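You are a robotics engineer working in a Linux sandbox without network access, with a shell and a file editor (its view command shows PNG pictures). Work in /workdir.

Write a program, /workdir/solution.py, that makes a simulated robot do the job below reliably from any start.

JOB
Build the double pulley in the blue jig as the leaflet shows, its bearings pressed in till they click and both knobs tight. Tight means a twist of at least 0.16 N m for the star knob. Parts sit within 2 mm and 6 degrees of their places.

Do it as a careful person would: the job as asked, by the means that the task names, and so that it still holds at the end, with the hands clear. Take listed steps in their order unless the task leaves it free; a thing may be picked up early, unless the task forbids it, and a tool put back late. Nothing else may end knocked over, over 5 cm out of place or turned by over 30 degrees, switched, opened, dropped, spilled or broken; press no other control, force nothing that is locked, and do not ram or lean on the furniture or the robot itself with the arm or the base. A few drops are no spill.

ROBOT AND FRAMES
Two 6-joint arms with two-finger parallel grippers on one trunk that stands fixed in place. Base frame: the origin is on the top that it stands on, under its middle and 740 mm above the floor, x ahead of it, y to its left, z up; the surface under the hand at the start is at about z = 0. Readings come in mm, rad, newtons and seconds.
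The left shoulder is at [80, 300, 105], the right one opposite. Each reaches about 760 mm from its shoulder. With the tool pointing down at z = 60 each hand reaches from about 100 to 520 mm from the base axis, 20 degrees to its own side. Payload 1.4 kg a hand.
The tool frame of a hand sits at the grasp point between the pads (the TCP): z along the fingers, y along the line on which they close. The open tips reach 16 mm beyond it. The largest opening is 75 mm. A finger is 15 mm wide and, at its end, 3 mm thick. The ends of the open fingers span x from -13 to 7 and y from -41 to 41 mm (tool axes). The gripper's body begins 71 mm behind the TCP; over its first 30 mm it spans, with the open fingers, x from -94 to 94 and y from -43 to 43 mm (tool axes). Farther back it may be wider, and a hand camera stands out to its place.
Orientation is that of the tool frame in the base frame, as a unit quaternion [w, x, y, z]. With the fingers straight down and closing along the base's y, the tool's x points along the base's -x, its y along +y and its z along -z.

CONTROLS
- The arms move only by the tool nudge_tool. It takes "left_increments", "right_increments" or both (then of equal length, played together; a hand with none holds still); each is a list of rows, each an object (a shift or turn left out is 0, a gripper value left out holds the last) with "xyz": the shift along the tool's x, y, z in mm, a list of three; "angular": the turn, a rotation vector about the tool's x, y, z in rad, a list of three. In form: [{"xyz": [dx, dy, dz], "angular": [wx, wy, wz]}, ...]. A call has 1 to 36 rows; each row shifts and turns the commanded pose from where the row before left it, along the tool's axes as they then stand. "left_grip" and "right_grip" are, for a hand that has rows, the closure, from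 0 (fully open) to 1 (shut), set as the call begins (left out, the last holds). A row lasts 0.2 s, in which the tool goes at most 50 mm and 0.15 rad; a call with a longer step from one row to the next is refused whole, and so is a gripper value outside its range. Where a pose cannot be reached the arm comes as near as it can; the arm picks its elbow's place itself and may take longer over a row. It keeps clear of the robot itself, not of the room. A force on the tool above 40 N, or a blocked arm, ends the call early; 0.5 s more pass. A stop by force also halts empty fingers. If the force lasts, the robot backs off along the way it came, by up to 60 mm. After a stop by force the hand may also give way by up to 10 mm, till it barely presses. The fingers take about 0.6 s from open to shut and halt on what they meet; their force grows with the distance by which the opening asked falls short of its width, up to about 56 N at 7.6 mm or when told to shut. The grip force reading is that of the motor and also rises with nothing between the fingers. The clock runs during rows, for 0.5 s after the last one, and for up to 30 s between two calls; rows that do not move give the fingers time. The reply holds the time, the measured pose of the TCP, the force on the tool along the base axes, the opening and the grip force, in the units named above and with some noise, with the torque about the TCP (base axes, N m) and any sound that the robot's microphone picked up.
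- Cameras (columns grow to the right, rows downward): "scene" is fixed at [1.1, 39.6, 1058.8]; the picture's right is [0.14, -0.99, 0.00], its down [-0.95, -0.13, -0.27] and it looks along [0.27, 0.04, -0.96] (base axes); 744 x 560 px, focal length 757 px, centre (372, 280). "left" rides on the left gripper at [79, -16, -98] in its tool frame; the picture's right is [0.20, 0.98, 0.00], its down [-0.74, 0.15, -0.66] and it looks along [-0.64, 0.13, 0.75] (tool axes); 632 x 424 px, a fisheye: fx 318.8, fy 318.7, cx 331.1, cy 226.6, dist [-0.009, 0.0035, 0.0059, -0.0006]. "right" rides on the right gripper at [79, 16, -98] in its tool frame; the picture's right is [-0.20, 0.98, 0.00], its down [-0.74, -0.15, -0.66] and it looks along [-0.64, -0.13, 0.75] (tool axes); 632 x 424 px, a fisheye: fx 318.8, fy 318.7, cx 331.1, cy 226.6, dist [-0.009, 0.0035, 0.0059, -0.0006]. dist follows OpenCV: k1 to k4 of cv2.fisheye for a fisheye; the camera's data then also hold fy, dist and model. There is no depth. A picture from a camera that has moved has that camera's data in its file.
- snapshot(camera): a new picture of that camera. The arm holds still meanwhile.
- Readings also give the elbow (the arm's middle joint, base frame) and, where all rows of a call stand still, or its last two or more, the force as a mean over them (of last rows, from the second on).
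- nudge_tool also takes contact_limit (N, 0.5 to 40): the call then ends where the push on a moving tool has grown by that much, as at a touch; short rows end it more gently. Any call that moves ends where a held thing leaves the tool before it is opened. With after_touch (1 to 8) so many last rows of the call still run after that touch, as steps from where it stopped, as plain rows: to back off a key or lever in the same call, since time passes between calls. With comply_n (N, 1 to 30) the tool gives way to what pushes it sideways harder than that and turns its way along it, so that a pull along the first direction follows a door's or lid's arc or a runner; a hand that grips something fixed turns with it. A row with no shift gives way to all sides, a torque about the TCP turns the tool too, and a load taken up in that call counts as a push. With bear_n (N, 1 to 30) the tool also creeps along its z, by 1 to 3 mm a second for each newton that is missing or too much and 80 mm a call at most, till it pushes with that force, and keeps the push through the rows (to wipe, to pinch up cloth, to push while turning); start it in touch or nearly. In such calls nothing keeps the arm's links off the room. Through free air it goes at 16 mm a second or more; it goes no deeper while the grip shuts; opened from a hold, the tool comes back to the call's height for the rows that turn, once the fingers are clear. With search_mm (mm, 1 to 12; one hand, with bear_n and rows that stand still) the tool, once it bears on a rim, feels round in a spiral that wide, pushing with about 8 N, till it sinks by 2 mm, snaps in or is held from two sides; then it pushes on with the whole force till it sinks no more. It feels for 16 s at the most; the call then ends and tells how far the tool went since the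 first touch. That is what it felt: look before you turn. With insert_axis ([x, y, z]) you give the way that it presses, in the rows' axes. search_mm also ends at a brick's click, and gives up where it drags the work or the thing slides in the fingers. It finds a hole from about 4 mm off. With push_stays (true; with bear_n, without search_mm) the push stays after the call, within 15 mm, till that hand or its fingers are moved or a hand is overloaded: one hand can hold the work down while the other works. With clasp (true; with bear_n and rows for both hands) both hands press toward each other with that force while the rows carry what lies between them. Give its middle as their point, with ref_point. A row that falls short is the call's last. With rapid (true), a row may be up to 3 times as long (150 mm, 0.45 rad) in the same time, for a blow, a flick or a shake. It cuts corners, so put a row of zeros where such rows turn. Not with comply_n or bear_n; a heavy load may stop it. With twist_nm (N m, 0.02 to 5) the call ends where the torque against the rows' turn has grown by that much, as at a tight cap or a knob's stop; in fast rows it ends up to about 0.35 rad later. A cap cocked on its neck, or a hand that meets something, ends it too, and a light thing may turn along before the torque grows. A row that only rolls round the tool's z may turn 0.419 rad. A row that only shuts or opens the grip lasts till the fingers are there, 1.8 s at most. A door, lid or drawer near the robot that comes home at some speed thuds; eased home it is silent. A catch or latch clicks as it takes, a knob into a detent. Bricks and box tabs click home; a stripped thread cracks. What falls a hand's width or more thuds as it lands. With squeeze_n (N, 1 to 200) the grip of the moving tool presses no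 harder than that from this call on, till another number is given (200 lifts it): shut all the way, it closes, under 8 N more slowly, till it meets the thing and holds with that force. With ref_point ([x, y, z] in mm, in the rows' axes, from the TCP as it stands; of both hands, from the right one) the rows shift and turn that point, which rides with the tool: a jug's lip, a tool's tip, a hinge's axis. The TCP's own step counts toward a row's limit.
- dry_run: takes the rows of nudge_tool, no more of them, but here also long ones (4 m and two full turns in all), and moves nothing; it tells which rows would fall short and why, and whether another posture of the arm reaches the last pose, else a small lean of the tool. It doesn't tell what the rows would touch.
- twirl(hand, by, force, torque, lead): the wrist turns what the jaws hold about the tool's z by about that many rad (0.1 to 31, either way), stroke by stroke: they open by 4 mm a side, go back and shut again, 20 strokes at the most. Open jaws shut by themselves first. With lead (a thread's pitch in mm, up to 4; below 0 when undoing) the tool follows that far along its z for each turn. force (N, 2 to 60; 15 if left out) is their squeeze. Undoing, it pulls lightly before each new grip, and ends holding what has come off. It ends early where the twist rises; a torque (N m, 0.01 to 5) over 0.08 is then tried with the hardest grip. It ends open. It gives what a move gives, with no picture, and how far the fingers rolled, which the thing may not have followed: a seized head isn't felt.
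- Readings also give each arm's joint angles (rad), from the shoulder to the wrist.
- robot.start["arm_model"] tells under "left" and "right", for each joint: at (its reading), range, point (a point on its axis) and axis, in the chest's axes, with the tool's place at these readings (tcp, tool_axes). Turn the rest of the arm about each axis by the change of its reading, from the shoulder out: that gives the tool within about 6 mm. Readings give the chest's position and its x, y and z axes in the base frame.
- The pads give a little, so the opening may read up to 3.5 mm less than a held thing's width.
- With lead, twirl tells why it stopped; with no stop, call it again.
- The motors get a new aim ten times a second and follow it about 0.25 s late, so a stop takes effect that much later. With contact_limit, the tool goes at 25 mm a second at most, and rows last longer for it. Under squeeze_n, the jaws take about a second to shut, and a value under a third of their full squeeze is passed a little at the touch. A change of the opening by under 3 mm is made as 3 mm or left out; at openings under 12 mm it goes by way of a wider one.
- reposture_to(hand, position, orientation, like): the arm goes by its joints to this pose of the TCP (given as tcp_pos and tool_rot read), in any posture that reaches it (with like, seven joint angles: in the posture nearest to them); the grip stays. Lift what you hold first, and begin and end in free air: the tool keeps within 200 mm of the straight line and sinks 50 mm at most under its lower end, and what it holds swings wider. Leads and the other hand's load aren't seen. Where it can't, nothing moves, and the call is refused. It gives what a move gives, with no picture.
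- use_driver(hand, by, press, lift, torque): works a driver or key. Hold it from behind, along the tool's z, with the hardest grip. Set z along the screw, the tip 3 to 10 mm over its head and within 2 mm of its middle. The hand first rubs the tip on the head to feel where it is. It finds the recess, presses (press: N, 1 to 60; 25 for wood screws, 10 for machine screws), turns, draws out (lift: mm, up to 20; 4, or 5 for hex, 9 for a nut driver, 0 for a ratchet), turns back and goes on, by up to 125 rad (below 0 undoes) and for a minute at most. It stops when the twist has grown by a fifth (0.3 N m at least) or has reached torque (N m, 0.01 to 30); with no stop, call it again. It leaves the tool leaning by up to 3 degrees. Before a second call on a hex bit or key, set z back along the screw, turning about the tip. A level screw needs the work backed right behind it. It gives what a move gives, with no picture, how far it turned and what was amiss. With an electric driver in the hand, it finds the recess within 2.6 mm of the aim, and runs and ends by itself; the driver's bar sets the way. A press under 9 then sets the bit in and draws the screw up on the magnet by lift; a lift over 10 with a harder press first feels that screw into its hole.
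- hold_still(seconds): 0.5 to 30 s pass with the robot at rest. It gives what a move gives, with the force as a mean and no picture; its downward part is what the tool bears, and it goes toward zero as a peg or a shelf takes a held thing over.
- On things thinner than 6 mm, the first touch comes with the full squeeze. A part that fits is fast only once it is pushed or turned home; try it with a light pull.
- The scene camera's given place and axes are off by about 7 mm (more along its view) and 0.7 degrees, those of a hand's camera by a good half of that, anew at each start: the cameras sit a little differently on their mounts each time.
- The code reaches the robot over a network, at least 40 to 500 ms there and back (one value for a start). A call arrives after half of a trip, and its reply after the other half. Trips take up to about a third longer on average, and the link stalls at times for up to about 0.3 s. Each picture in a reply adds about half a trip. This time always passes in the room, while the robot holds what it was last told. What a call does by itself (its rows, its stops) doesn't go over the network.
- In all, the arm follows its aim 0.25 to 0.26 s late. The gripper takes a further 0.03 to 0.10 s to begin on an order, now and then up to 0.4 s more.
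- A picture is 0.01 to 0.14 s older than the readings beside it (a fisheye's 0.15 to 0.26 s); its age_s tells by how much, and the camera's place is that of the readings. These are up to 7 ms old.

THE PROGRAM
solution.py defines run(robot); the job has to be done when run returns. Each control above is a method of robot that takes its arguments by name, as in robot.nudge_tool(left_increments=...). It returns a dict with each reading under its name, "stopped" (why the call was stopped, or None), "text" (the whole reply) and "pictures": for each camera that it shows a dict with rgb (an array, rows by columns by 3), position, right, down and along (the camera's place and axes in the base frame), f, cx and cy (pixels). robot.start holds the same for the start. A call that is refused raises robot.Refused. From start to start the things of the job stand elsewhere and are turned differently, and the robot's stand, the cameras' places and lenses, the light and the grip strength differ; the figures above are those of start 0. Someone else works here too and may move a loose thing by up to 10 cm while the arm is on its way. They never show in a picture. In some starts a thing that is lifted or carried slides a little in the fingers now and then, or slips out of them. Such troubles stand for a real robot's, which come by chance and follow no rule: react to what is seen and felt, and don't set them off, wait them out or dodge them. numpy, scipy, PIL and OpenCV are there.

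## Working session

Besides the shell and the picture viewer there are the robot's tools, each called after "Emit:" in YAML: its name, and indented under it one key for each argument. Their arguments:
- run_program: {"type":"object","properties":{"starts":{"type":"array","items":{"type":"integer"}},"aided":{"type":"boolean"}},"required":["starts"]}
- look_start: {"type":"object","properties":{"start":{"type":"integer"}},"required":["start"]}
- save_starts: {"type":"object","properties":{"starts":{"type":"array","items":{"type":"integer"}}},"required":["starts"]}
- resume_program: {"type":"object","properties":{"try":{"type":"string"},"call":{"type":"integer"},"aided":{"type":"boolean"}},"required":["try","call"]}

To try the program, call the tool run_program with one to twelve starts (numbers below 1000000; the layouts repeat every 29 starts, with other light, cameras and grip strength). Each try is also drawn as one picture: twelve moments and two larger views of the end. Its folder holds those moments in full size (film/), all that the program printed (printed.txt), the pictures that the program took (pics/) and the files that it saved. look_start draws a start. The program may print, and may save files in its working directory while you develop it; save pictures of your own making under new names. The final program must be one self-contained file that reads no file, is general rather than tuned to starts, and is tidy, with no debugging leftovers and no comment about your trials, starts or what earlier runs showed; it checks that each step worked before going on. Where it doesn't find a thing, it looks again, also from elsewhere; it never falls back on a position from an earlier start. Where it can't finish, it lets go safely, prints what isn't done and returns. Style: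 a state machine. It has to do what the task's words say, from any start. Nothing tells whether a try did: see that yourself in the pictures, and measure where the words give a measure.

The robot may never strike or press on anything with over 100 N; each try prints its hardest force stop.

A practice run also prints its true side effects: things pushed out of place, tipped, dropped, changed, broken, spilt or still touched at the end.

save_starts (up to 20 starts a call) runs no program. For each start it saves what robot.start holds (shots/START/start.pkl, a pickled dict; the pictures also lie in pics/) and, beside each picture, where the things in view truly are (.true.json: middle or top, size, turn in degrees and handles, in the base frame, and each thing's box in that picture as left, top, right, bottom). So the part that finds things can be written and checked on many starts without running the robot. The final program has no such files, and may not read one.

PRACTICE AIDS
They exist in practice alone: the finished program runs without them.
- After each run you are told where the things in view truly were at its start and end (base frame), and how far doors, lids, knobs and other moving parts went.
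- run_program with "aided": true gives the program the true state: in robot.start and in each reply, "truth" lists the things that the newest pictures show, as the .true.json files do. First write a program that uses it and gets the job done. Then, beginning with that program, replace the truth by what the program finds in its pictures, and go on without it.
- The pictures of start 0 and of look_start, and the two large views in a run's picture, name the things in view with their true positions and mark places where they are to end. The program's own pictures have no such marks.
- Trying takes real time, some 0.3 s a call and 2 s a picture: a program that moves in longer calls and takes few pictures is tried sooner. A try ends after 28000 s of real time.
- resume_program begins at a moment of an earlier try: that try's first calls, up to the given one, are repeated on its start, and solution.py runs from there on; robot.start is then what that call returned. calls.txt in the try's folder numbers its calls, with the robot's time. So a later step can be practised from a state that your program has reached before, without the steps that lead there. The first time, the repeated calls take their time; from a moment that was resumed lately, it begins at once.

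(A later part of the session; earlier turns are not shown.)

```bash
cd /workdir && wc -l src/*.py && cat src/10_geometry.py src/45_arm.py
```

```text
   172 src/10_geometry.py
   239 src/20_picture.py
    41 src/25_fingers.py
    60 src/27_plan.py
    58 src/30_jig.py
   238 src/35_parts.py
    49 src/40_model.py
   194 src/45_arm.py
   186 src/50_room.py
   203 src/60_survey.py
   136 src/70_plan.py
   192 src/75_hands.py
   115 src/77_knob.py
   220 src/80_job.py
  2103 total
import numpy as np
import cv2
from scipy.spatial.transform import Rotation

# ----------------------------------------------------------------------------
# Poses and kinematics. Lengths are in mm, angles in rad, poses are 4 x 4.
# ----------------------------------------------------------------------------

SIDES = {'left': 1.0, 'right': -1.0}
DOWN = np.diag([-1.0, 1.0, -1.0])
UP = np.array([0.0, 0.0, 1.0])
JOINT_LOW = np.array([-2.5, -1.536, -1.536, -3.1, -1.536, -2.059])
JOINT_HIGH = np.array([2.5, 2.059, 1.483, -0.035, 1.536, 2.059])
LINKS = np.array([[20, 0, 0], [0, 0, 264], [245, 0, 60], [0, 0, -74], [0, 0, 0], [-44, 0, -166.3]])
AXES = (2, 1, 1, 1, 0, 2)
HAND_BALLS = np.array([[-24, 0, -16, 42], [-39, 0, -90, 70], [83, 0, -120, 20], [0, 38, -90, 33], [0, -38, -90, 33],
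                       [10, 0, -130, 46]])


def spin(axis, angle):
    """Rotation matrices about a coordinate axis, for one angle or many."""
    c, s = np.cos(angle), np.sin(angle)
    i, j = (axis + 1) % 3, (axis + 2) % 3
    rot = np.zeros(np.shape(angle) + (3, 3))
    rot[..., axis, axis] = 1.0
    rot[..., i, i] = rot[..., j, j] = c
    rot[..., j, i], rot[..., i, j] = s, -s
    return rot


def from_rotvec(vec):
    return Rotation.from_rotvec(vec).as_matrix()


def to_rotvec(rot):
    return Rotation.from_matrix(rot).as_rotvec()


def pose(place=(0.0, 0.0, 0.0), rot=np.eye(3)):
    place, rot = np.asarray(place, float), np.asarray(rot, float)
    out = np.zeros(np.broadcast_shapes(place.shape[:-1], rot.shape[:-2]) + (4, 4))
    out[..., :3, :3], out[..., :3, 3], out[..., 3, 3] = rot, place, 1.0
    return out


def flat_pose(x, y, yaw=0.0, z=0.0):
    return pose((x, y, z), spin(2, yaw))


def small_pose(six):
    """The pose for a shift and a rotation vector."""
    return pose(six[:3], from_rotvec(six[3:]))


def shifted(frame, by):
    return pose(frame[..., :3, 3] + by, frame[..., :3, :3])


def inverse(frame):
    return np.linalg.inv(frame)


def apply(frame, points):
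    """Points in a frame (or in each of many frames), in its parent's axes."""
    place = frame[:3, 3] if frame.ndim == 2 else frame[..., None, :3, 3]
    return np.asarray(points, float) @ np.swapaxes(frame[..., :3, :3], -1, -2) + place


def yaw_of(frame):
    return np.arctan2(frame[1, 0], frame[0, 0])


def tool_rot(yaw, pitch=0.0):
    """Fingers down, closing level; pitch leans them away from the camera."""
    return spin(2, yaw) @ spin(1, -np.asarray(pitch)) @ DOWN


def wrap(angle, period=2 * np.pi):
    return (angle + period / 2) % period - period / 2


def norm(vec):
    return np.linalg.norm(vec, axis=-1)


def ramp(x, low, high):
    return np.clip((x - low) / (high - low), 0.0, 1.0)


def shoulder(side):
    return np.array([60.0, 300.0 * SIDES[side], 105.0])


def chain(side, joints):
    """The joints' places and axes, and the tool's pose, by the arm's drawing."""
    joints = np.asarray(joints, float)
    place, rot = shoulder(side) + 0 * joints[..., :3], np.eye(3)
    places, axes = [], []
    for k, axis in enumerate(AXES):
        rot = rot @ spin(axis, joints[..., k])
        places.append(place)
        axes.append(rot[..., axis])
        place = place + rot @ LINKS[k]
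    return np.stack(places, -2), np.stack(axes, -2), pose(place, rot @ DOWN)


def forward(side, joints):
    return chain(side, joints)[2]


def backward(side, tool):
    """The joint angles for tool poses; NaN where the arm is too short."""
    rot = tool[..., :3, :3] @ DOWN
    wrist = tool[..., :3, 3] - rot @ LINKS[5] - shoulder(side)
    swing = np.arctan2(wrist[..., 1], wrist[..., 0])
    rest = spin(2, -swing) @ rot
    lean = np.arcsin(np.clip(-rest[..., 1, 2], -1, 1))
    slope = np.arctan2(rest[..., 0, 2], rest[..., 2, 2])
    roll = np.arctan2(rest[..., 1, 0], rest[..., 1, 1])
    out = np.hypot(wrist[..., 0], wrist[..., 1]) - 20 + 74 * np.sin(slope)
    high = wrist[..., 2] + 74 * np.cos(slope)
    upper, lower, span = 264.0, np.hypot(245, 60), np.hypot(out, high)
    cosine = (upper ** 2 + span ** 2 - lower ** 2) / (2 * upper * span)
    lift = np.arctan2(out, high) - np.arccos(np.where(np.abs(cosine) < 1, cosine, np.nan))
    fore = np.arctan2(60, 245) - np.arctan2(high - upper * np.cos(lift), out - upper * np.sin(lift))
    return np.stack([swing, lift, fore - lift, slope - fore, lean, roll], -1)


def joint_room(joints):
    """How far the joints are from their ends; below 0 out of reach."""
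    room = np.minimum(joints - JOINT_LOW, JOINT_HIGH - joints)
    room[..., 2] = np.minimum(room[..., 2], joints[..., 2] + 1.1)
    return np.nan_to_num(room.min(-1), nan=-1.0)


def body_gap(side, joints):
    """How far a hand keeps from the robot's post, its foot and both upper arms."""
    places, _, tool = chain(side, joints)
    centres, other, gaps = apply(tool, HAND_BALLS[:, :3]), shoulder(side) * [1, -1, 0], []
    for start, end, radius in (([-43, 0, 0], [-43, 0, 900], 26), ([9, -300, 8], [9, 300, 8], 48),
                               (other, other + 370 * UP, 56), (places[..., 1:2, :], places[..., 2:3, :], 56)):
        span = np.subtract(end, start)
        share = np.clip(((centres - start) * span).sum(-1) / norm(span) ** 2, 0, 1)
        gaps.append((norm(centres - start - share[..., None] * span) - radius - HAND_BALLS[:, 3]).min(-1))
    return np.nan_to_num(np.min(gaps, 0))


def gravity_torques(side, joints):
    """Roughly what the arm's weight puts on each joint, in N m."""
    places, axes, tool = chain(side, joints)
    at = [places[..., k, :] for k in range(6)]
    masses = ((1.2, (at[1] + at[2]) / 2, 1), (1.0, (at[2] + at[3]) / 2, 2), (0.45, at[3], 2),
              (0.4, at[4], 3), (0.8, at[5] + 60 * tool[..., :3, 2], 5))
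    torques = np.zeros(np.shape(joints))
    for mass, centre, last in masses:
        torque = (np.cross(centre[..., None, :] - places, -9.81e-3 * mass * UP) * axes).sum(-1)
        torques[..., :last + 1] += torque[..., :last + 1]
    return torques


def least_squares(residuals, guess, rounds=6, robust=None):
    """Gauss-Newton; with robust, residuals far over that size count little."""
    x = np.array(guess, float)
    for _ in range(rounds):
        now = residuals(x)
        slopes = np.stack([(residuals(x + step) - now) / 1e-4 for step in 1e-4 * np.eye(len(x))], 1)
        weights = 1 / (1 + (now / robust) ** 2) if robust is not None else np.ones(len(now))
        weighted = slopes * weights[:, None]
        x = x - np.linalg.solve(weighted.T @ slopes + 1e-9 * np.eye(len(x)), weighted.T @ now)
    return x


# ----------------------------------------------------------------------------
# An arm: moves to true poses, grips and looks.
# ----------------------------------------------------------------------------

FULL_OPENING = 75.0
TIP_POINT = np.array([0.0, 0.0, TIP])


class Setback(Exception):
    """A step did not work."""


def turn_between(first, second):
    return np.arccos(np.clip(((first[..., :3, :3] * second[..., :3, :3]).sum((-1, -2)) - 1) / 2, -1, 1))


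class Arm:
    def __init__(self, robot, side):
        self.robot, self.side = robot, side
        self.joints, self.play, self.clicks = None, np.zeros(2), 0
        self.read(robot.start)
        self.aim = self.tool
        self.model = ArmModel(side, inverse(self.tool) @ Picture(robot.start['pictures'][side]).pose)
        self.load = None

    def read(self, reply):
        w, x, y, z = reply[self.side + '_tool_rot']
        self.tool = pose(reply[self.side + '_tcp_pos'], Rotation.from_quat([x, y, z, w]).as_matrix())
        self.opening = reply[self.side + '_gripper_width']
        self.force = np.array(reply[self.side + '_wrist_force'])
        self.torque = np.array(reply[self.side + '_ft_torque'])
        self.stopped = reply['stopped']
        self.clicks += any(line.startswith('heard') and ('snap' in line or 'click' in line) for line in reply['text'].splitlines())
        self.passes(backward(self.side, self.tool))

    def passes(self, joints):
        """Keeps track of the side on which the first and the last joint have taken up their play."""
        if self.joints is not None:
            self.play = np.clip(self.play + (joints - self.joints)[[0, 5]] / 0.0018, -1, 1)
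        self.joints = joints

    @property
    def hand(self):
        return self.model.hand(self.joints, self.play)

    def room(self, hands):
        return joint_room(self.model.joints(hands))

    def within_reach(self, hands):
        """These poses, leaning away from the shoulder about the fingertips as far as the joints need it."""
        tips = apply(hands, TIP_POINT[None])[..., 0, :]
        outward = (tips - shoulder(self.side)) * [1, 1, 0]
        axis = np.cross(outward / norm(outward)[..., None], UP)
        result, room = hands.copy(), self.room(hands)
        for lean in np.arange(0.04, 1.0, 0.04):
            if np.all(room > 0.05):
                break
            rot = from_rotvec(lean * axis) @ hands[..., :3, :3]
            leaning = pose(tips - TIP * rot[..., 2], rot)
            better = (room <= 0.05) & (self.room(leaning) > room)
            result = np.where(better[..., None, None], leaning, result)
            room = self.room(result)
        return result

    def send(self, path, opening=None, onward=False, wait=0, **options):
        """Runs through joint angles after wait still rows, from where the arm is or, if onward, from its last aim."""
        path = np.reshape(path, (-1, 6))
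        if not np.isfinite(path).all():
            raise Setback('out of the %s arm\'s reach' % self.side)
        tools = np.concatenate([(self.aim if onward else self.tool)[None], forward(self.side, path)])
        rows = [{}] * wait + [{'xyz': step[:3, 3].tolist(), 'angular': to_rotvec(step[:3, :3]).tolist()}
                              for step in inverse(tools[:-1]) @ tools[1:]]
        if opening is not None:
            options[self.side + '_grip'] = float(np.clip(1 - opening / FULL_OPENING, 0, 1))
        for first in range(0, len(rows), 36):
            reply = self.robot.nudge_tool(**{self.side + '_increments': rows[first:first + 36]}, **options)
            if reply['stopped'] or 'would meet' in reply['text']:
                break
        for joints in path[:-1] if len(path) > 3 and not reply['stopped'] else ():
            self.passes(joints)
        self.read(reply)
        self.aim = self.tool if self.stopped else tools[-1]
        if self.load is not None and opening is None and not self.holds():
            raise Setback('the %s slipped out of the %s hand' % (self.load.kind.name, self.side))
        if 'would meet' in reply['text']:
            raise Setback('the robot\'s own body is in the %s arm\'s way' % self.side)

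    def holds(self):
        return self.load is not None and self.opening > 0.6 * self.load.kind.width

    def glide(self, waypoints, opening=None):
        """Goes through free air by way of these joint angles, starting and ending gently."""
        corners = np.vstack([self.joints, waypoints])
        if not np.isfinite(corners).all():
            raise Setback('out of the %s arm\'s reach' % self.side)
        dense = np.vstack([np.linspace(a, b, 20, endpoint=False) for a, b in zip(corners, corners[1:])] + [corners[-1]])
        tools = forward(self.side, dense)
        effort = np.max([norm(np.diff(tools[:, :3, 3], axis=0)) / 36, turn_between(tools[:-1], tools[1:]) / 0.115,
                         np.abs(np.diff(dense, axis=0)).max(1) / 0.14], 0)
        spent = np.concatenate([[0], np.cumsum(effort + 1e-6)])
        shares = np.cumsum([0.5] + [1.0] * int(spent[-1]) + [0.5, 0.2])
        path = np.stack([np.interp(shares / shares[-1] * spent[-1], spent, column) for column in dense.T], 1)
        self.send(path, opening)
        if not self.stopped and norm(self.tool[:3, 3] - self.aim[:3, 3]) > 14:
            note('glide off', self.tool[:3, 3] - self.aim[:3, 3])
            self.send(np.linspace(self.joints, path[-1], 4)[1:])
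        if self.stopped:
            raise Setback('the %s arm was stopped on its way' % self.side)

    def line(self, target, step, start=None):
        """Joint angles along the straight line to a true pose, at most step apart."""
        start = self.hand if start is None else start
        turn, shift = to_rotvec(start[:3, :3].T @ target[:3, :3]), target[:3, 3] - start[:3, 3]
        count = int(np.ceil(max(norm(shift) / step, norm(turn) / 0.11, 0.5)))
        shares = np.arange(1, count + 1)[:, None] / count
        hands = pose(start[:3, 3] + shares * shift, start[:3, :3] @ from_rotvec(shares * turn))
        moves = (self.model.joints(target, self.play) - self.joints)[[0, 5]]
        path = self.model.joints(hands, np.where(np.abs(moves) > 0.0006, np.sign(moves), self.play))
        if joint_room(path).min() < -0.02:
            raise Setback('out of the %s arm\'s reach' % self.side)
        return path

    def miss(self, target):
        """Where the fingertips are, from where a pose has them."""
        return apply(self.hand, TIP_POINT) - apply(target, TIP_POINT)

    def move(self, target, aside=2.0, high=3.0, step=10.0, tries=4, opening=None):
        """Goes straight through free air to a true pose, and corrects till it is that near."""
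        for attempt in range(tries):
            miss = self.miss(target)
            if opening is None and norm(miss[:2]) + 8 * turn_between(self.hand, target) < aside and abs(miss[2]) < high:
                break
            self.send(self.line(target, step), opening)
            opening = None
            if self.stopped:
                raise Setback('the %s arm was stopped on its way' % self.side)

    @property
    def aimed(self):
        return self.model.hand(backward(self.side, self.aim), self.play)

    def push(self, target, step=4.0, **options):
        """Shifts the aim straight to a true pose; what is in the way bears the soft joints' force."""
        self.send(self.line(target, step, self.aimed), onward=True, **options)

    def sink(self, target, stride=3.2):
        """Lowers the hand to a pose in strides and stops where something bears it; True if it does."""
        height = self.aimed[2, 3] - target[2, 3]
        for height in np.linspace(height, 0, max(int(np.ceil(height / stride)), 1) + 1)[1:]:
            before = self.hand[2, 3]
            self.push(shifted(target, height * UP), stride / 2)
            if self.stopped or (self.lag() > 2.4 and before - self.hand[2, 3] < 0.5 * stride):
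                return True
        return False

    def lag(self):
        return self.hand[2, 3] - self.aimed[2, 3]

    def ease(self, lift=0.0):
        """Takes the push off what the hand bears on."""
        self.push(shifted(self.aimed, (self.lag() + lift) * UP))

    def set_jaws(self, opening):
        self.send([], opening, True, 1)

    def look(self):
        picture = Picture(self.robot.snapshot(camera=self.side)['pictures'][self.side])
        picture.joints, picture.play, picture.opening = self.joints, self.play, self.opening
        return self.place_picture(picture)

    def place_picture(self, picture):
        """Sets a picture's pose and hidden part by what is known of the arm by now."""
        picture.pose = self.model.hand(picture.joints, picture.play) @ self.model.mount
        picture.hidden[:] = 0
        hide_fingers(picture, self.model.mount, picture.opening)
        return picture

    def find_fingers(self, pictures):
        """Finds the camera's true seat on the hand from pictures of the open fingers."""
        for picture in pictures:
            picture.hidden[:] = 0
        fits = [fit_fingers(picture, self.model.mount, picture.opening) for picture in pictures]
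        shifts = [fit.x for fit in fits if fit.share > max(0.45, 0.8 * max(other.share for other in fits))]
        if not shifts:
            raise Setback('the %s fingers do not show' % self.side)
        self.model.mount = pose(-np.median(shifts, 0)) @ self.model.mount

    def tucked(self, swing, roll=0.0, radius=230.0):
        """A high pose near the shoulder; swing and roll count outward from straight ahead."""
        swing, roll = SIDES[self.side] * np.asarray(swing), SIDES[self.side] * np.asarray(roll)
        place = np.stack([radius * np.cos(swing), radius * np.sin(swing), 55 + 0 * swing], -1) + shoulder(self.side)
        return pose(place, tool_rot(swing + roll))
```

```bash
cd /workdir && cat src/50_room.py src/60_survey.py src/70_plan.py
```

```text
# ----------------------------------------------------------------------------
# The room: what lies where, and how near a hand would come to it.
# ----------------------------------------------------------------------------

LEAFLET_HALF, LEAFLET_SLOPE, LEAFLET_LENGTH = 210.0, np.radians(60), 297.0


def hand_points(opening):
    """Points on the lower side of the fingers, the gripper, its camera and the wrist."""
    points = [(x, sign * (opening / 2 + y), z) for sign in (-1, 1)
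              for z, far, thick in ((16, -6.4, 2.8), (4, -16, 5), (-11, -29, 7.6), (-24, -41, 13), (-37, -52, 18), (-55, -52, 25))
              for x in np.linspace(6.4, far, 3) for y in (0, thick)]
    points += [(x, y, z) for x in (-94, -60, -20, 20, 60, 94) for y in (-43, 0, 43) for z in (-71, -101)]
    points += [(0, y, -90) for y in (-70, 70)]
    return np.vstack([points, ring(55, -160, 8) - [44, 0, 0], ring(100, -240, 12) - [44, 0, 0]])


class Thing:
    """A part that lies loose, or seems to."""

    def __init__(self, kind, where):
        self.kind, self.pose = kind, where
        self.belief = self.quality = 0.0
        self.relays = 0


class Room:
    """A map of the table in the base frame, built up from the hands' pictures."""

    CELL, LOW, HIGH = 4.0, np.array([-160.0, -800.0]), np.array([880.0, 800.0])
    MARGINS = ((-8, 8.0), (-4, 4.0), (2, 6.0), (7, 1.0), (14, 0.3), (24, 0.1), (8, 1.5))

    def __init__(self, overview):
        self.cells = Plan.grid(self.LOW, self.HIGH, self.CELL)
        self.overview = Plan(overview, self.LOW, self.HIGH, self.CELL).layer('table', 0, 0) > 0.6
        self.forget_ground()
        self.jig = self.leaflet = None
        self.things = []
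        self.built = []
        self.shoulders = {side: shoulder(side)[:2] for side in SIDES}

    def forget_ground(self):
        self.flat, self.bare, self.white, self.seen, self.searched = np.zeros((5,) + self.cells.shape[:2], np.float32)

    def add_ground(self, picture):
        plan, eye = Plan(picture, self.LOW, self.HIGH, self.CELL), picture.pose[:3, 3]
        near = norm(self.cells - eye[:2]) < 2.2 * eye[2]
        seen = near * plan.level(0)[1]
        self.seen += seen
        self.bare += seen * plan.layer('table', 0, 0)
        self.white += seen * plan.layer('white', 3, 0)
        self.flat = np.maximum(self.flat, near * plan.layer('table wood jig paint', 0, 0))
        return plan

    def find_leaflet(self, plan):
        """Places the leaflet where white begins behind bare table, beyond the jig; returns how well it fits."""
        bare, white = ((layer + 0.1) / (self.seen + 0.3) for layer in (self.bare, self.white))
        local = apply(inverse(self.jig), np.dstack([self.cells, 0 * self.seen]))
        behind, best = (np.abs(local[..., 0] - 200) < 100) & (np.abs(local[..., 1]) < 120), (0.0, None)
        for yaw in yaw_of(self.jig) + np.radians(np.arange(-15, 16, 1.5)):
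            def strip(layer, near, far, inner, outer):
                def shape(x, y):
                    ahead, aside = x * np.cos(yaw) + y * np.sin(yaw), np.abs(y * np.cos(yaw) - x * np.sin(yaw))
                    return (ahead > near) & (ahead < far) & (aside >= inner) & (aside < outer)
                return plan.mean(layer, outer + 20, shape)
            score = (strip(white, 2, 16, 0, LEAFLET_HALF) * strip(bare, -16, -2, 0, LEAFLET_HALF) * behind
                     * (1 - 0.3 * strip(white, 2, 16, LEAFLET_HALF + 5, LEAFLET_HALF + 40)))
            if score.max() > best[0]:
                best = score.max(), flat_pose(*self.cells[np.unravel_index(score.argmax(), score.shape)], yaw)
        self.leaflet = best[1]
        return best[0]

    def on_leaflet(self, place, margin=0.0):
        local = apply(inverse(self.leaflet), place)
        return (local[..., 0] > -margin) & (np.abs(local[..., 1]) < LEAFLET_HALF + margin)

    def in_jig(self, place, margin=0.0):
        return (np.abs(apply(inverse(self.jig), place)[..., :2]) < JIG_HALF + margin).all(-1)

    def add_parts(self, picture, middle=None, reach=280, kinds=KINDS):
        """Notes the loose parts that a picture shows."""
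        eye = picture.pose[:3, 3]
        middle = picture.on_level(picture.centre * [1, 0.5], 0) if middle is None else middle
        for kind, score, fit in find_parts(picture, kinds, middle, reach):
            place, distance = fit.pose[:3, 3], norm(fit.local[:3, 3])
            if fit.share < kind.least_share or distance > 400 or self.on_leaflet(place) or self.in_jig(place):
                continue
            thing = next((thing for thing in self.things if thing.kind is kind
                          and norm(thing.pose[:2, 3] - place[:2]) < 14), None)
            if thing is None:
                thing = Thing(kind, fit.pose)
                self.things.append(thing)
            quality = fit.merit * min(1.0, score / 0.6) * min(1.0, 260 / distance) ** 2
            thing.belief += quality
            if quality > thing.quality:
                thing.quality, thing.pose = quality, flat_pose(*place[:2], yaw_of(fit.pose), kind.rests_at)
        if kinds is KINDS:
            inside = cv2.erode(picture.open_view(), np.ones((31, 31)), borderValue=0)
            pixels = picture.project(np.dstack([self.cells, 10 + 0 * self.seen]))
            self.searched += picture.sample(inside, pixels) * (norm(self.cells - eye[:2]) < min(250, 1.15 * eye[2]))

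    def hints(self, overview, kinds):
        """The places at which the fixed camera seems to show parts of these kinds that are not known yet."""
        plan = Plan(overview, self.LOW, self.HIGH, 2.0)
        return [guess[:2, 3] for kind in kinds for _, guess in kind.guesses(plan, 6)
                if all(norm(thing.pose[:2, 3] - guess[:2, 3]) > 40 for thing in self.loose(kind))]

    def drop_ghosts(self, picture):
        """Forgets the loose parts in whose places a picture shows bare table."""
        table, view = Colours(picture.rgb(0.8))['table'].astype(np.float32), picture.open_view()
        for thing in list(self.things):
            pixels = picture.project(apply(thing.pose, thing.kind.underside() * 0.7 + min(thing.kind.height, 6) * UP))
            if (norm(thing.pose[:3, 3] - picture.pose[:3, 3]) < 330 and picture.sample(view, pixels).min() > 0.9
                    and picture.sample(table, pixels).mean() > 0.6):
                note('ghost', thing.kind.name, thing.pose[:2, 3])
                self.things.remove(thing)

    def unsearch(self, place, reach):
        """Counts the table round a place as not searched."""
        self.searched[norm(self.cells - place[:2]) < reach] = 0

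    def loose(self, kind):
        """The parts of a kind that are believed in, the surest first."""
        sure = [thing for thing in self.things if thing.kind is kind and thing.belief > 0.45 and not any(
            other.belief > thing.belief and norm(other.pose[:2, 3] - thing.pose[:2, 3]) < 18 for other in self.things)]
        return sorted(sure, key=lambda thing: -thing.belief)

    def bare_cells(self):
        return (self.bare > 0.6 * self.seen) & (self.seen > 0.5)

    def table_top(self):
        """The cells between those where table has been seen; walls may stand beyond them."""
        bare = cv2.morphologyEx((self.bare_cells() | self.overview).astype(np.uint8), cv2.MORPH_OPEN, np.ones((9, 9)))
        bare[norm(self.cells - [200, 0]) < 200] = 1
        rim = cv2.convexHull(cv2.findNonZero(bare))
        return cv2.fillConvexPoly(0 * bare, cv2.convexHull(np.vstack([rim, rim * [1, 0]]).astype(np.int32)), 1) > 0

    def widened(self, layer, margin):
        size = 2 * round(abs(margin) / self.CELL) + 1
        return (cv2.dilate if margin > 0 else cv2.erode)(layer, cv2.getStructuringElement(cv2.MORPH_ELLIPSE, (size, size)))

    def heights(self, without=None, open_axles=()):
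        """Maps of how high things stand, widened by each of the margins; the last is of unknown clutter."""
        points = np.dstack([self.cells, 0 * self.seen])
        known, heights = np.zeros((2,) + self.seen.shape, np.float32)

        def stand(where, height):
            heights[where] = np.maximum(heights[where], height[where] if np.ndim(height) else height)

        axles = apply(self.jig, AXLES[list(open_axles)]) if open_axles else np.zeros((0, 3))
        built = [thing for thing in self.built if np.all(norm(axles[:, :2] - thing.pose[:2, 3]) > 45)]
        for thing in built + [thing for kind in KINDS for thing in self.loose(kind)]:
            local = apply(inverse(thing.pose), points)
            gap = norm(local[..., :2]) - thing.kind.radius
            if thing.kind is PLATE:
                gap = (np.abs(local[..., :2]) - [68, 28]).max(-1)
            known[gap < 14] = 1
            if thing is not without:
                stand(gap < 0, thing.pose[2, 3] + thing.kind.height)
        strange = (self.flat < 0.5) & (self.seen > 0.5) & (known == 0)
        if self.jig is not None:
            strange &= ~self.in_jig(points, 10)
            stand(self.in_jig(points), JIG_TOP)
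        if self.leaflet is not None:
            ahead = apply(inverse(self.leaflet), points)[..., 0]
            strange &= ~self.on_leaflet(points, 16)
            stand(self.on_leaflet(points, 6), np.minimum((ahead + 6) * np.tan(LEAFLET_SLOPE), LEAFLET_LENGTH))
        stand(self.widened(np.uint8(self.table_top()), -12) == 0, 900)
        post = np.mean(list(self.shoulders.values()), 0) - [60, 0]
        stand(norm(self.cells - post) < 58, 80)
        stand(norm(self.cells - post) < 42, 900)
        for place in self.shoulders.values():
            stand(norm(self.cells - place) < 52, 170)
        clutter = np.float32(82) * cv2.morphologyEx(strange.astype(np.uint8), cv2.MORPH_OPEN, np.ones((7, 7)))
        layers = [heights] * (len(self.MARGINS) - 1) + [clutter]
        return np.array([self.widened(layer, margin) for layer, (margin, _) in zip(layers, self.MARGINS)])

    def crowding(self, heights, hands, points):
        """For poses of a hand with points on it: 0 if they are well clear, over 6 if they would touch."""
        points = apply(hands, points)
        index = np.clip(np.round((points[..., :2] - self.LOW) / self.CELL), 0, np.array(self.seen.shape) - 1).astype(int)
        under = heights[:, index[..., 0], index[..., 1]]
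        return sum(cost * ((layer > 0) & (points[..., 2] < layer + margin / 2)).any(-1)
                   for layer, (margin, cost) in zip(under, self.MARGINS))


# ----------------------------------------------------------------------------
# The workplace: both arms, their ways through the room, and looking round.
# ----------------------------------------------------------------------------

TRAVEL_HEIGHT = 88.0


def mesh(*ranges):
    return [grid.ravel() for grid in np.meshgrid(*ranges, indexing='ij')]


class Workplace:
    def __init__(self, robot):
        self.robot, self.room = robot, Room(Picture(robot.start['pictures']['scene']))
        self.arms = [Arm(robot, side) for side in SIDES]
        self.parked = set()
        self.clear_views = {}

    def points(self, arm):
        """Points on a hand and on what it holds."""
        points = hand_points(max(arm.opening, 30))
        if arm.load is None:
            return points
        return np.vstack([points, apply(arm.load.pose, arm.load.kind.underside())])

    def crowding(self, arm, hands, heights, points):
        """For poses of a hand: 0 if they are well clear of the room and the robot, over 6 if they would touch."""
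        gap = body_gap(arm.side, arm.model.joints(hands))
        return self.room.crowding(heights, hands, points) + 7 * ramp(-gap, -12, 6) + 0.8 * ramp(-gap, -35, -10)

    def fly(self, arm, target, opening=None):
        """Takes a hand to a high pose by the clearest of several ways."""
        self.parked.discard(arm.side)
        start, end = arm.joints, arm.model.joints(target)
        if joint_room(end) < -0.02:
            raise Setback('out of the %s arm\'s reach' % arm.side)
        near = arm.model.joints(arm.tucked(0.0))
        raised = arm.model.joints(arm.within_reach(shifted(arm.model.hand((start + end) / 2), 45 * UP)))
        drawn_in = [np.concatenate([joints[:1], near[1:5], joints[5:]]) for joints in (start, end, (start + end) / 2)]
        ways = [[end], [raised, end], [drawn_in[2], end], [drawn_in[0], drawn_in[1], end]]
        heights, points, costs = self.room.heights(), self.points(arm), []
        for rank, way in enumerate(ways):
            corners = np.vstack([start] + way)
            hands = arm.model.hand(np.vstack([np.linspace(a, b, 24) for a, b in zip(corners, corners[1:])]))
            lowest = apply(hands, points)[..., 2].min(-1)
            dip = max(0.0, min(lowest[0], lowest[-1], 70.0) - 6 - lowest.min())
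            reachable = joint_room(np.array(way)).min() > -0.02
            costs.append(self.crowding(arm, hands, heights, points).max() + 0.05 * dip + 0.08 * rank if reachable else np.inf)
        note('fly', arm.side, np.array(costs))
        arm.glide(ways[int(np.argmin(costs))], opening)

    def above(self, arm, hand, overhang=0.0):
        """The pose at travelling height over a pose of the hand."""
        tips = apply(hand, TIP_POINT[None])[..., 0, 2]
        return arm.within_reach(shifted(hand, np.maximum(TRAVEL_HEIGHT + overhang - tips, 0)[..., None] * UP))

    def rise(self, arm):
        """Lifts a hand straight up to travelling height, leaning only where it must."""
        hand = arm.hand
        lowest = apply(hand, self.points(arm))[:, 2].min()
        if lowest < TRAVEL_HEIGHT - 12:
            lifts = np.linspace(0, TRAVEL_HEIGHT - 5 - lowest, 8)[1:]
            arm.glide(arm.model.joints(arm.within_reach(shifted(hand, lifts[:, None] * UP))))

    def park(self, arm, busy=None):
        """Rests a hand near its shoulder, clear of the room and of the place where the other will be busy."""
        def nearness(hands):
            return 0 if busy is None else 3 * ramp(-norm(hands[..., :2, 3] - busy[:2]), -260, -60)

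        swings = np.arange(0.0, 1.3, 0.15)
        hands = arm.within_reach(arm.tucked(swings, 0.0, 215))
        costs = self.crowding(arm, hands, self.room.heights(), self.points(arm)) + nearness(hands)
        best = np.argmin(costs + 0.3 * np.abs(swings - 0.3))
        if arm.side not in self.parked or nearness(arm.hand) > costs[best] + 0.4:
            self.rise(arm)
            self.fly(arm, hands[best])
            self.parked.add(arm.side)

    def go_over(self, arm, target, opening=None):
        """Gets the other hand out of the way and takes this one up and over to a high pose."""
        self.rise(arm)
        for other in self.arms:
            if other is not arm:
                self.park(other, target[:3, 3])
        self.fly(arm, target, opening)

    def shows(self, arm, hands, points):
        """For poses of the open hand, which points its camera would show."""
        picture, view = self.clear_views[arm.side]
        local = apply(inverse(hands @ arm.model.mount), points)
        return picture.sample(view, picture.project_local(local)) > 0.9

    def free(self, arm, hands):
        """Those of the poses that the open hand reaches with room to spare."""
        hands = hands[arm.room(hands) > 0.06]
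        return hands[self.crowding(arm, hands, self.room.heights(), hand_points(FULL_OPENING)) < 0.09]

    def sight_jig(self, arm, picture, known):
        """Learns the arm's errors from the jig, if the picture shows all its sides."""
        fit = fit_jig(picture, self.room.jig, 8, 0.04, (20, 12, 7, 4)) if known else None
        if fit is None or fit.sides.min() < 6 or fit.sides.sum() < 55:
            fit = find_jig(picture)
        if fit is not None:
            if self.room.jig is None:
                yaw = wrap(yaw_of(fit.pose), np.pi)
                self.room.jig = flat_pose(*fit.pose[:2, 3], yaw)
            corners = np.roll(JIG_CORNERS, 2 * (fit.pose[:2, 0] @ self.room.jig[:2, 0] < 0), 0)
            arm.model.learn(picture, apply(self.room.jig, JIG_CORNERS), apply(fit.local, corners))

    def first_look(self, arm):
        """Looks round from near the shoulder, till the fingers and the jig are found."""
        pictures = []
        for count, (swing, roll) in enumerate(((0.1, 0), (-0.5, 0), (-0.95, -0.2), (-0.75, -0.8), (-0.2, -0.5),
                                               (-1.2, 0.3), (-0.7, 0.5), (-1.1, -0.7)), 1):
            self.go_over(arm, arm.within_reach(arm.tucked(swing, roll)), FULL_OPENING)
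            pictures.append(arm.look())
            if count == 3:
                arm.find_fingers(pictures)
                view = arm.place_picture(pictures[0]).open_view()
                self.clear_views[arm.side] = pictures[0], cv2.erode(view, np.ones((21, 21)), borderValue=0)
            for picture in pictures if count == 3 else pictures[3:][-1:]:
                self.sight_jig(arm, arm.place_picture(picture), False)
            if len(arm.model.sights) >= 2 or (arm.model.sights and count >= 5):
                return [arm.place_picture(picture) for picture in pictures]
        raise Setback('the %s hand does not see the jig' % arm.side)

    def learn_arm(self, arm):
        """Looks at the jig in postures as unlike as possible."""
        yaw, pitch, height, back, aside = mesh(np.arange(-2.6, 2.7, 0.2), (-0.15, 0.05, 0.25, 0.45), (100, 130, 160),
                                               (-40, -10, 20, 50, 90, 140), (-40, 0, 40))
        offsets = np.stack([-back - 170 * np.tan(pitch), aside, height], -1)
        hands = self.free(arm, pose(self.room.jig[:3, 3] + (spin(2, yaw) @ offsets[..., None])[..., 0], tool_rot(yaw, pitch)))
        rim = np.vstack([np.linspace(a, b, 6) for a, b in zip(JIG_CORNERS, np.roll(JIG_CORNERS, 1, 0))])
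        shown = self.shows(arm, hands, apply(self.room.jig, rim)).reshape(-1, 4, 6).sum(-1)
        hands = hands[(shown.min(1) >= 3) & (shown.sum(1) >= 20)]

        def traits(joints):
            return np.concatenate([joints * [2, 2, 2, 2, 3, 1], gravity_torques(arm.side, joints)[..., 3:5] * 1.5], -1)

        choices, taken, pictures = traits(arm.model.joints(hands)), [sight[0] for sight in arm.model.sights], []
        picks = []
        for _ in range(min(6, len(hands))):
            picks.append(norm(choices[:, None] - traits(np.array(taken))).min(1).argmax())
            taken.append(arm.model.joints(hands[picks[-1]]))
        for pick in sorted(picks, key=lambda pick: choices[pick, 5] * SIDES[arm.side]):
            self.go_over(arm, arm.within_reach(hands[pick]))
            pictures.append(arm.look())
            self.sight_jig(arm, pictures[-1], True)
        note('learnt', arm.side, len(hands), arm.model.misfit, np.degrees(arm.model.terms[:12]), arm.model.terms[12:18])
        if len(arm.model.sights) < 4:
            raise Setback('the %s hand saw too little of the jig' % arm.side)
        return pictures

    def survey(self):
        """Finds the jig and the leaflet, learns both arms' errors, and notes the parts seen on the way."""
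        seen = []
        for arm in self.arms:
            pictures = self.first_look(arm)
            for picture in pictures:
                plan = self.room.add_ground(picture)
            self.room.find_leaflet(plan)
            seen += [(arm, picture) for picture in pictures + self.learn_arm(arm)]
            self.room.shoulders[arm.side] = shoulder(arm.side)[:2] + arm.model.terms[12:14]
        self.room.forget_ground()
        for arm, picture in seen:
            plan = self.room.add_ground(arm.place_picture(picture))
        fit = self.room.find_leaflet(plan)
        note('jig', self.room.jig[:2, 3], yaw_of(self.room.jig), 'leaflet', fit, self.room.leaflet[:2, 3], yaw_of(self.room.leaflet))
        for _, picture in seen:
            self.room.add_parts(picture)

    def search(self, kinds, near=None):
        """Takes one more picture: where parts of these kinds may be, round a place, or where the table is least searched."""
        room, best = self.room, (0.0, None, None)
        cells = np.dstack([room.cells, 10 + 0 * room.seen])[::5, ::5].reshape(-1, 3)
        reach = np.min([norm(cells[:, :2] - place) for place in room.shoulders.values()], 0)
        worth = (0.25 ** room.searched * (room.seen < 0.5) + 0.25 ** room.searched * (room.seen >= 0.5)
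                 * cv2.dilate(room.bare / (room.seen + 0.01), np.ones((9, 9))))[::5, ::5].ravel()
        worth *= (reach > 90) * ramp(-reach, -850, -450) * (cells[:, 0] > 0) * ~room.on_leaflet(cells) * ~room.in_jig(cells)
        for hint in room.hints(Picture(self.robot.snapshot(camera='scene')['pictures']['scene']), kinds):
            worth *= np.where(norm(cells[:, :2] - hint) < 40, 40.0, 1.0)
        if near is not None:
            worth *= np.where(norm(cells[:, :2] - near[:2]) < 120, 1.0, 0.02)
        cells, worth = cells[worth > 1e-4], worth[worth > 1e-4]
        for arm in self.arms:
            swing, roll, radius = mesh(np.arange(-1.6, 1.3, 0.2), np.arange(-1.8, 1.9, 0.6), (190, 250, 310, 370, 430, 500, 560))
            hands = self.free(arm, arm.within_reach(arm.tucked(swing, roll, radius)))
            hands = hands[hands[:, 1, 3] * SIDES[arm.side] > -60]
            eyes = (hands @ arm.model.mount)[:, None, :3, 3]
            close = norm(cells[:, :2] - eyes[..., :2]) < np.minimum(250, 1.15 * eyes[..., 2])
            gains = (self.shows(arm, hands, cells) * close) @ worth * (0.6 if arm.side in self.parked else 1.0)
            if len(gains) and gains.max() > best[0]:
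                best = gains.max(), arm, hands[gains.argmax()]
        _, arm, hand = best
        if arm is None:
            raise Setback('nowhere left to look')
        self.go_over(arm, hand, FULL_OPENING)
        picture = arm.look()
        room.add_ground(picture)
        room.drop_ghosts(picture)
        room.add_parts(picture)


# ----------------------------------------------------------------------------
# The leaflet's steps, and which hand takes what in which grip.
# ----------------------------------------------------------------------------

BOLT_TOP, WHEEL_TOP = 61.0, 38.4
YAWS = np.radians(np.arange(0, 360, 6))
PITCHES = np.array([-0.3, -0.15, 0.0, 0.1, 0.2, 0.3, 0.4, 0.5, 0.6, 0.7])
STROKE = np.radians(216)


def turned(yaws):
    return pose(rot=spin(2, yaws))


class Seat:
    """A part's place in the jig: its axles, its underside's level, and the levels at which it can catch on the way."""

    def __init__(self, kind, axles, level, catches):
        self.kind, self.axles, self.level, self.catches = kind, axles, level, catches
        self.turns = YAWS[::{BOLT: 10, PLATE: 60}.get(kind, 1)]
        self.name = kind.name + {(0,): ' on the left', (1,): ' on the right'}.get(axles, '')

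    def pose(self, level):
        """In the jig's frame; the plates lie across both axles, their round ends to the right."""
        return flat_pose(*AXLES[list(self.axles), :2].mean(0), -np.pi / 2 * (self.kind is PLATE), level)


def leaflet_steps():
    steps = ((BOLT, 10.0, 16.4), (PLATE, 16.4, BOLT_TOP), (BUSH, 19.4, BOLT_TOP), (WHEEL, 22.4, BOLT_TOP, 28.4),
             (BEARING, 28.5, BOLT_TOP), (SPACER, 38.5, BOLT_TOP), (PLATE, 46.5, BOLT_TOP), (WASHER, 49.5, BOLT_TOP),
             (KNOB, 52.5, BOLT_TOP))
    return [[Seat(kind, axles, level, catches) for axles in ([(0, 1)] if kind is PLATE else [(0,), (1,)])]
            for kind, level, *catches in steps]


class Move:
    """A hand's grip on a loose part, for a seat; with relay, the part first goes to a better place on the table."""

    def __init__(self, cost, arm, thing, grip, seat, relay):
        self.cost, self.arm, self.thing, self.grip, self.seat, self.relay = cost, arm, thing, grip, seat, relay


class Planner(Workplace):
    RELAY_COST = 2.5

    def __init__(self, robot):
        super().__init__(robot)
        self.failed_grips = []

    def strain(self, arm, hands, lift, heights, points):
        """The cost of coming straight down by lift to these poses of a hand."""
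        shape, hands = hands.shape[:-2], hands.reshape(-1, 4, 4)
        room = np.minimum(arm.room(hands), arm.room(shifted(hands, lift * UP)))
        cost = np.where(room > 0.04, 0.6 * ramp(-room, -0.2, -0.04), np.inf)
        able = np.isfinite(cost)
        cost[able] += np.maximum(self.crowding(arm, hands[able], heights, points),
                                 self.crowding(arm, shifted(hands[able], lift * UP), heights, points))
        return cost.reshape(shape)

    @staticmethod
    def grips(kind):
        """All grips on a kind of part by pitch and yaw, and what each costs of itself."""
        pitch, yaw = np.meshgrid(PITCHES, YAWS, indexing='ij')
        fits = np.arange(len(YAWS)) % {PLATE: 30, KNOB: 6}.get(kind, 1) == 0
        cost = 5 * pitch ** 2 + np.where(pitch < 0, 0.3 if kind is PLATE else np.inf, 0) + np.where(fits, 0, np.inf)
        return kind.grip(yaw, pitch), cost

    def pick_costs(self, arm, thing, grips):
        """The cost of taking a part up in these grips; those like one that has failed there cost more."""
        hands, kind = thing.pose @ grips, thing.kind
        cost = self.strain(arm, hands, 40 + max(kind.tip_level, 0), self.room.heights(thing), hand_points(kind.gape))
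        for side, failed in self.failed_grips:
            if side == arm.side:
                cost += 1.5 * ramp(-turn_between(hands, failed), -0.8, 0) * (norm(hands[..., :3, 3] - failed[:3, 3]) < 25)
        return cost

    def seat_strain(self, arm, seat, grips):
        """The cost of putting a part on in these grips, turned as its seat is."""
        lift = seat.catches[0] - seat.level + (36 if seat.kind is BOLT else 10)
        return self.strain(arm, self.room.jig @ seat.pose(seat.level) @ grips, lift,
                           self.room.heights(open_axles=seat.axles), hand_points(seat.kind.width + 10))

    def seat_costs(self, arm, seat, grips):
        """For grips by pitch and yaw, the cost of putting the part on with its best turn."""
        cost = self.seat_strain(arm, seat, grips)
        if seat.kind is KNOB:
            upright = (PITCHES == 0) & (np.isfinite(cost).sum(1) * YAWS[1] >= STROKE / 1.5)
            cost = np.where(upright[:, None], cost + 3 * ramp(-np.isfinite(cost).sum(1, keepdims=True) * YAWS[1], -STROKE, 0), np.inf)
        return np.min([np.roll(cost, shift, 1) for shift in range(0, len(YAWS), len(YAWS) // len(seat.turns))], 0)

    def best_move(self, seats):
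        """The cheapest way to fill one of the seats, bearing in mind the other; None if no part is within reach."""
        kind = seats[0].kind
        grips, own = self.grips(kind)
        things = self.room.loose(kind)[:2]
        placing = {(arm, seat): self.seat_costs(arm, seat, grips) for arm in self.arms for seat in seats}
        best = {}
        for thing in things:
            for arm in self.arms:
                picking = own + self.pick_costs(arm, thing, grips)
                for seat in seats:
                    for relay, cost in ((False, picking + placing[arm, seat]), (True, picking + self.RELAY_COST + 4 * thing.relays)):
                        if cost.min() < best.get((thing, seat), Move(np.inf, *[None] * 5)).cost:
                            best[thing, seat] = Move(cost.min(), arm, thing, grips.reshape(-1, 4, 4)[cost.argmin()], seat, relay)

        def in_all(move):
            rest = [other.cost for other in best.values() if other.thing is not move.thing and other.seat is not move.seat]
            return 1.01 * move.cost + min(rest, default=0.0)

        return min(best.values(), key=in_all, default=None)

    def free_spot(self, arm, seat):
        """The pose on the table for the held part from which it will best reach its seat."""
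        room, kind = self.room, arm.load.kind
        heights = room.heights()
        clear = room.bare_cells() & ~heights.any(0)
        space = cv2.distanceTransform(clear.astype(np.uint8), cv2.DIST_L2, 5)[::4, ::4] * room.CELL - kind.radius
        cells = room.cells[::4, ::4]
        distance = norm(cells - (room.jig @ seat.pose(0))[:2, 3])
        rank = np.where(space > 0, distance / 400 + ramp(-space, -25, 0), np.inf).ravel()
        chosen = np.argsort(rank)[:150]
        spots = pose(np.column_stack([cells.reshape(-1, 2)[chosen], 0 * chosen]))[:, None] @ turned(YAWS[::5])
        setting = self.strain(arm, spots @ inverse(arm.load.pose), 25, heights, hand_points(kind.gape))
        grips, own = self.grips(kind)
        upright, onward = np.flatnonzero(PITCHES == 0)[0], np.inf
        for other in self.arms:
            placing = (own + self.seat_costs(other, seat, grips))[upright].min()
            picking = self.strain(other, spots[:, :1] @ grips[upright, ::5], 25, heights, hand_points(kind.gape))
            onward = np.minimum(onward, np.sort(picking, 1)[:, 2] + placing)
        cost = setting + (np.minimum(onward, 5) + rank[chosen])[:, None]
        if not np.isfinite(cost.min()):
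            raise Setback('no free place for the ' + kind.name)
        note('spot', cost.min(), spots.reshape(-1, 4, 4)[cost.argmin(), :2, 3])
        return spots.reshape(-1, 4, 4)[cost.argmin()]
```

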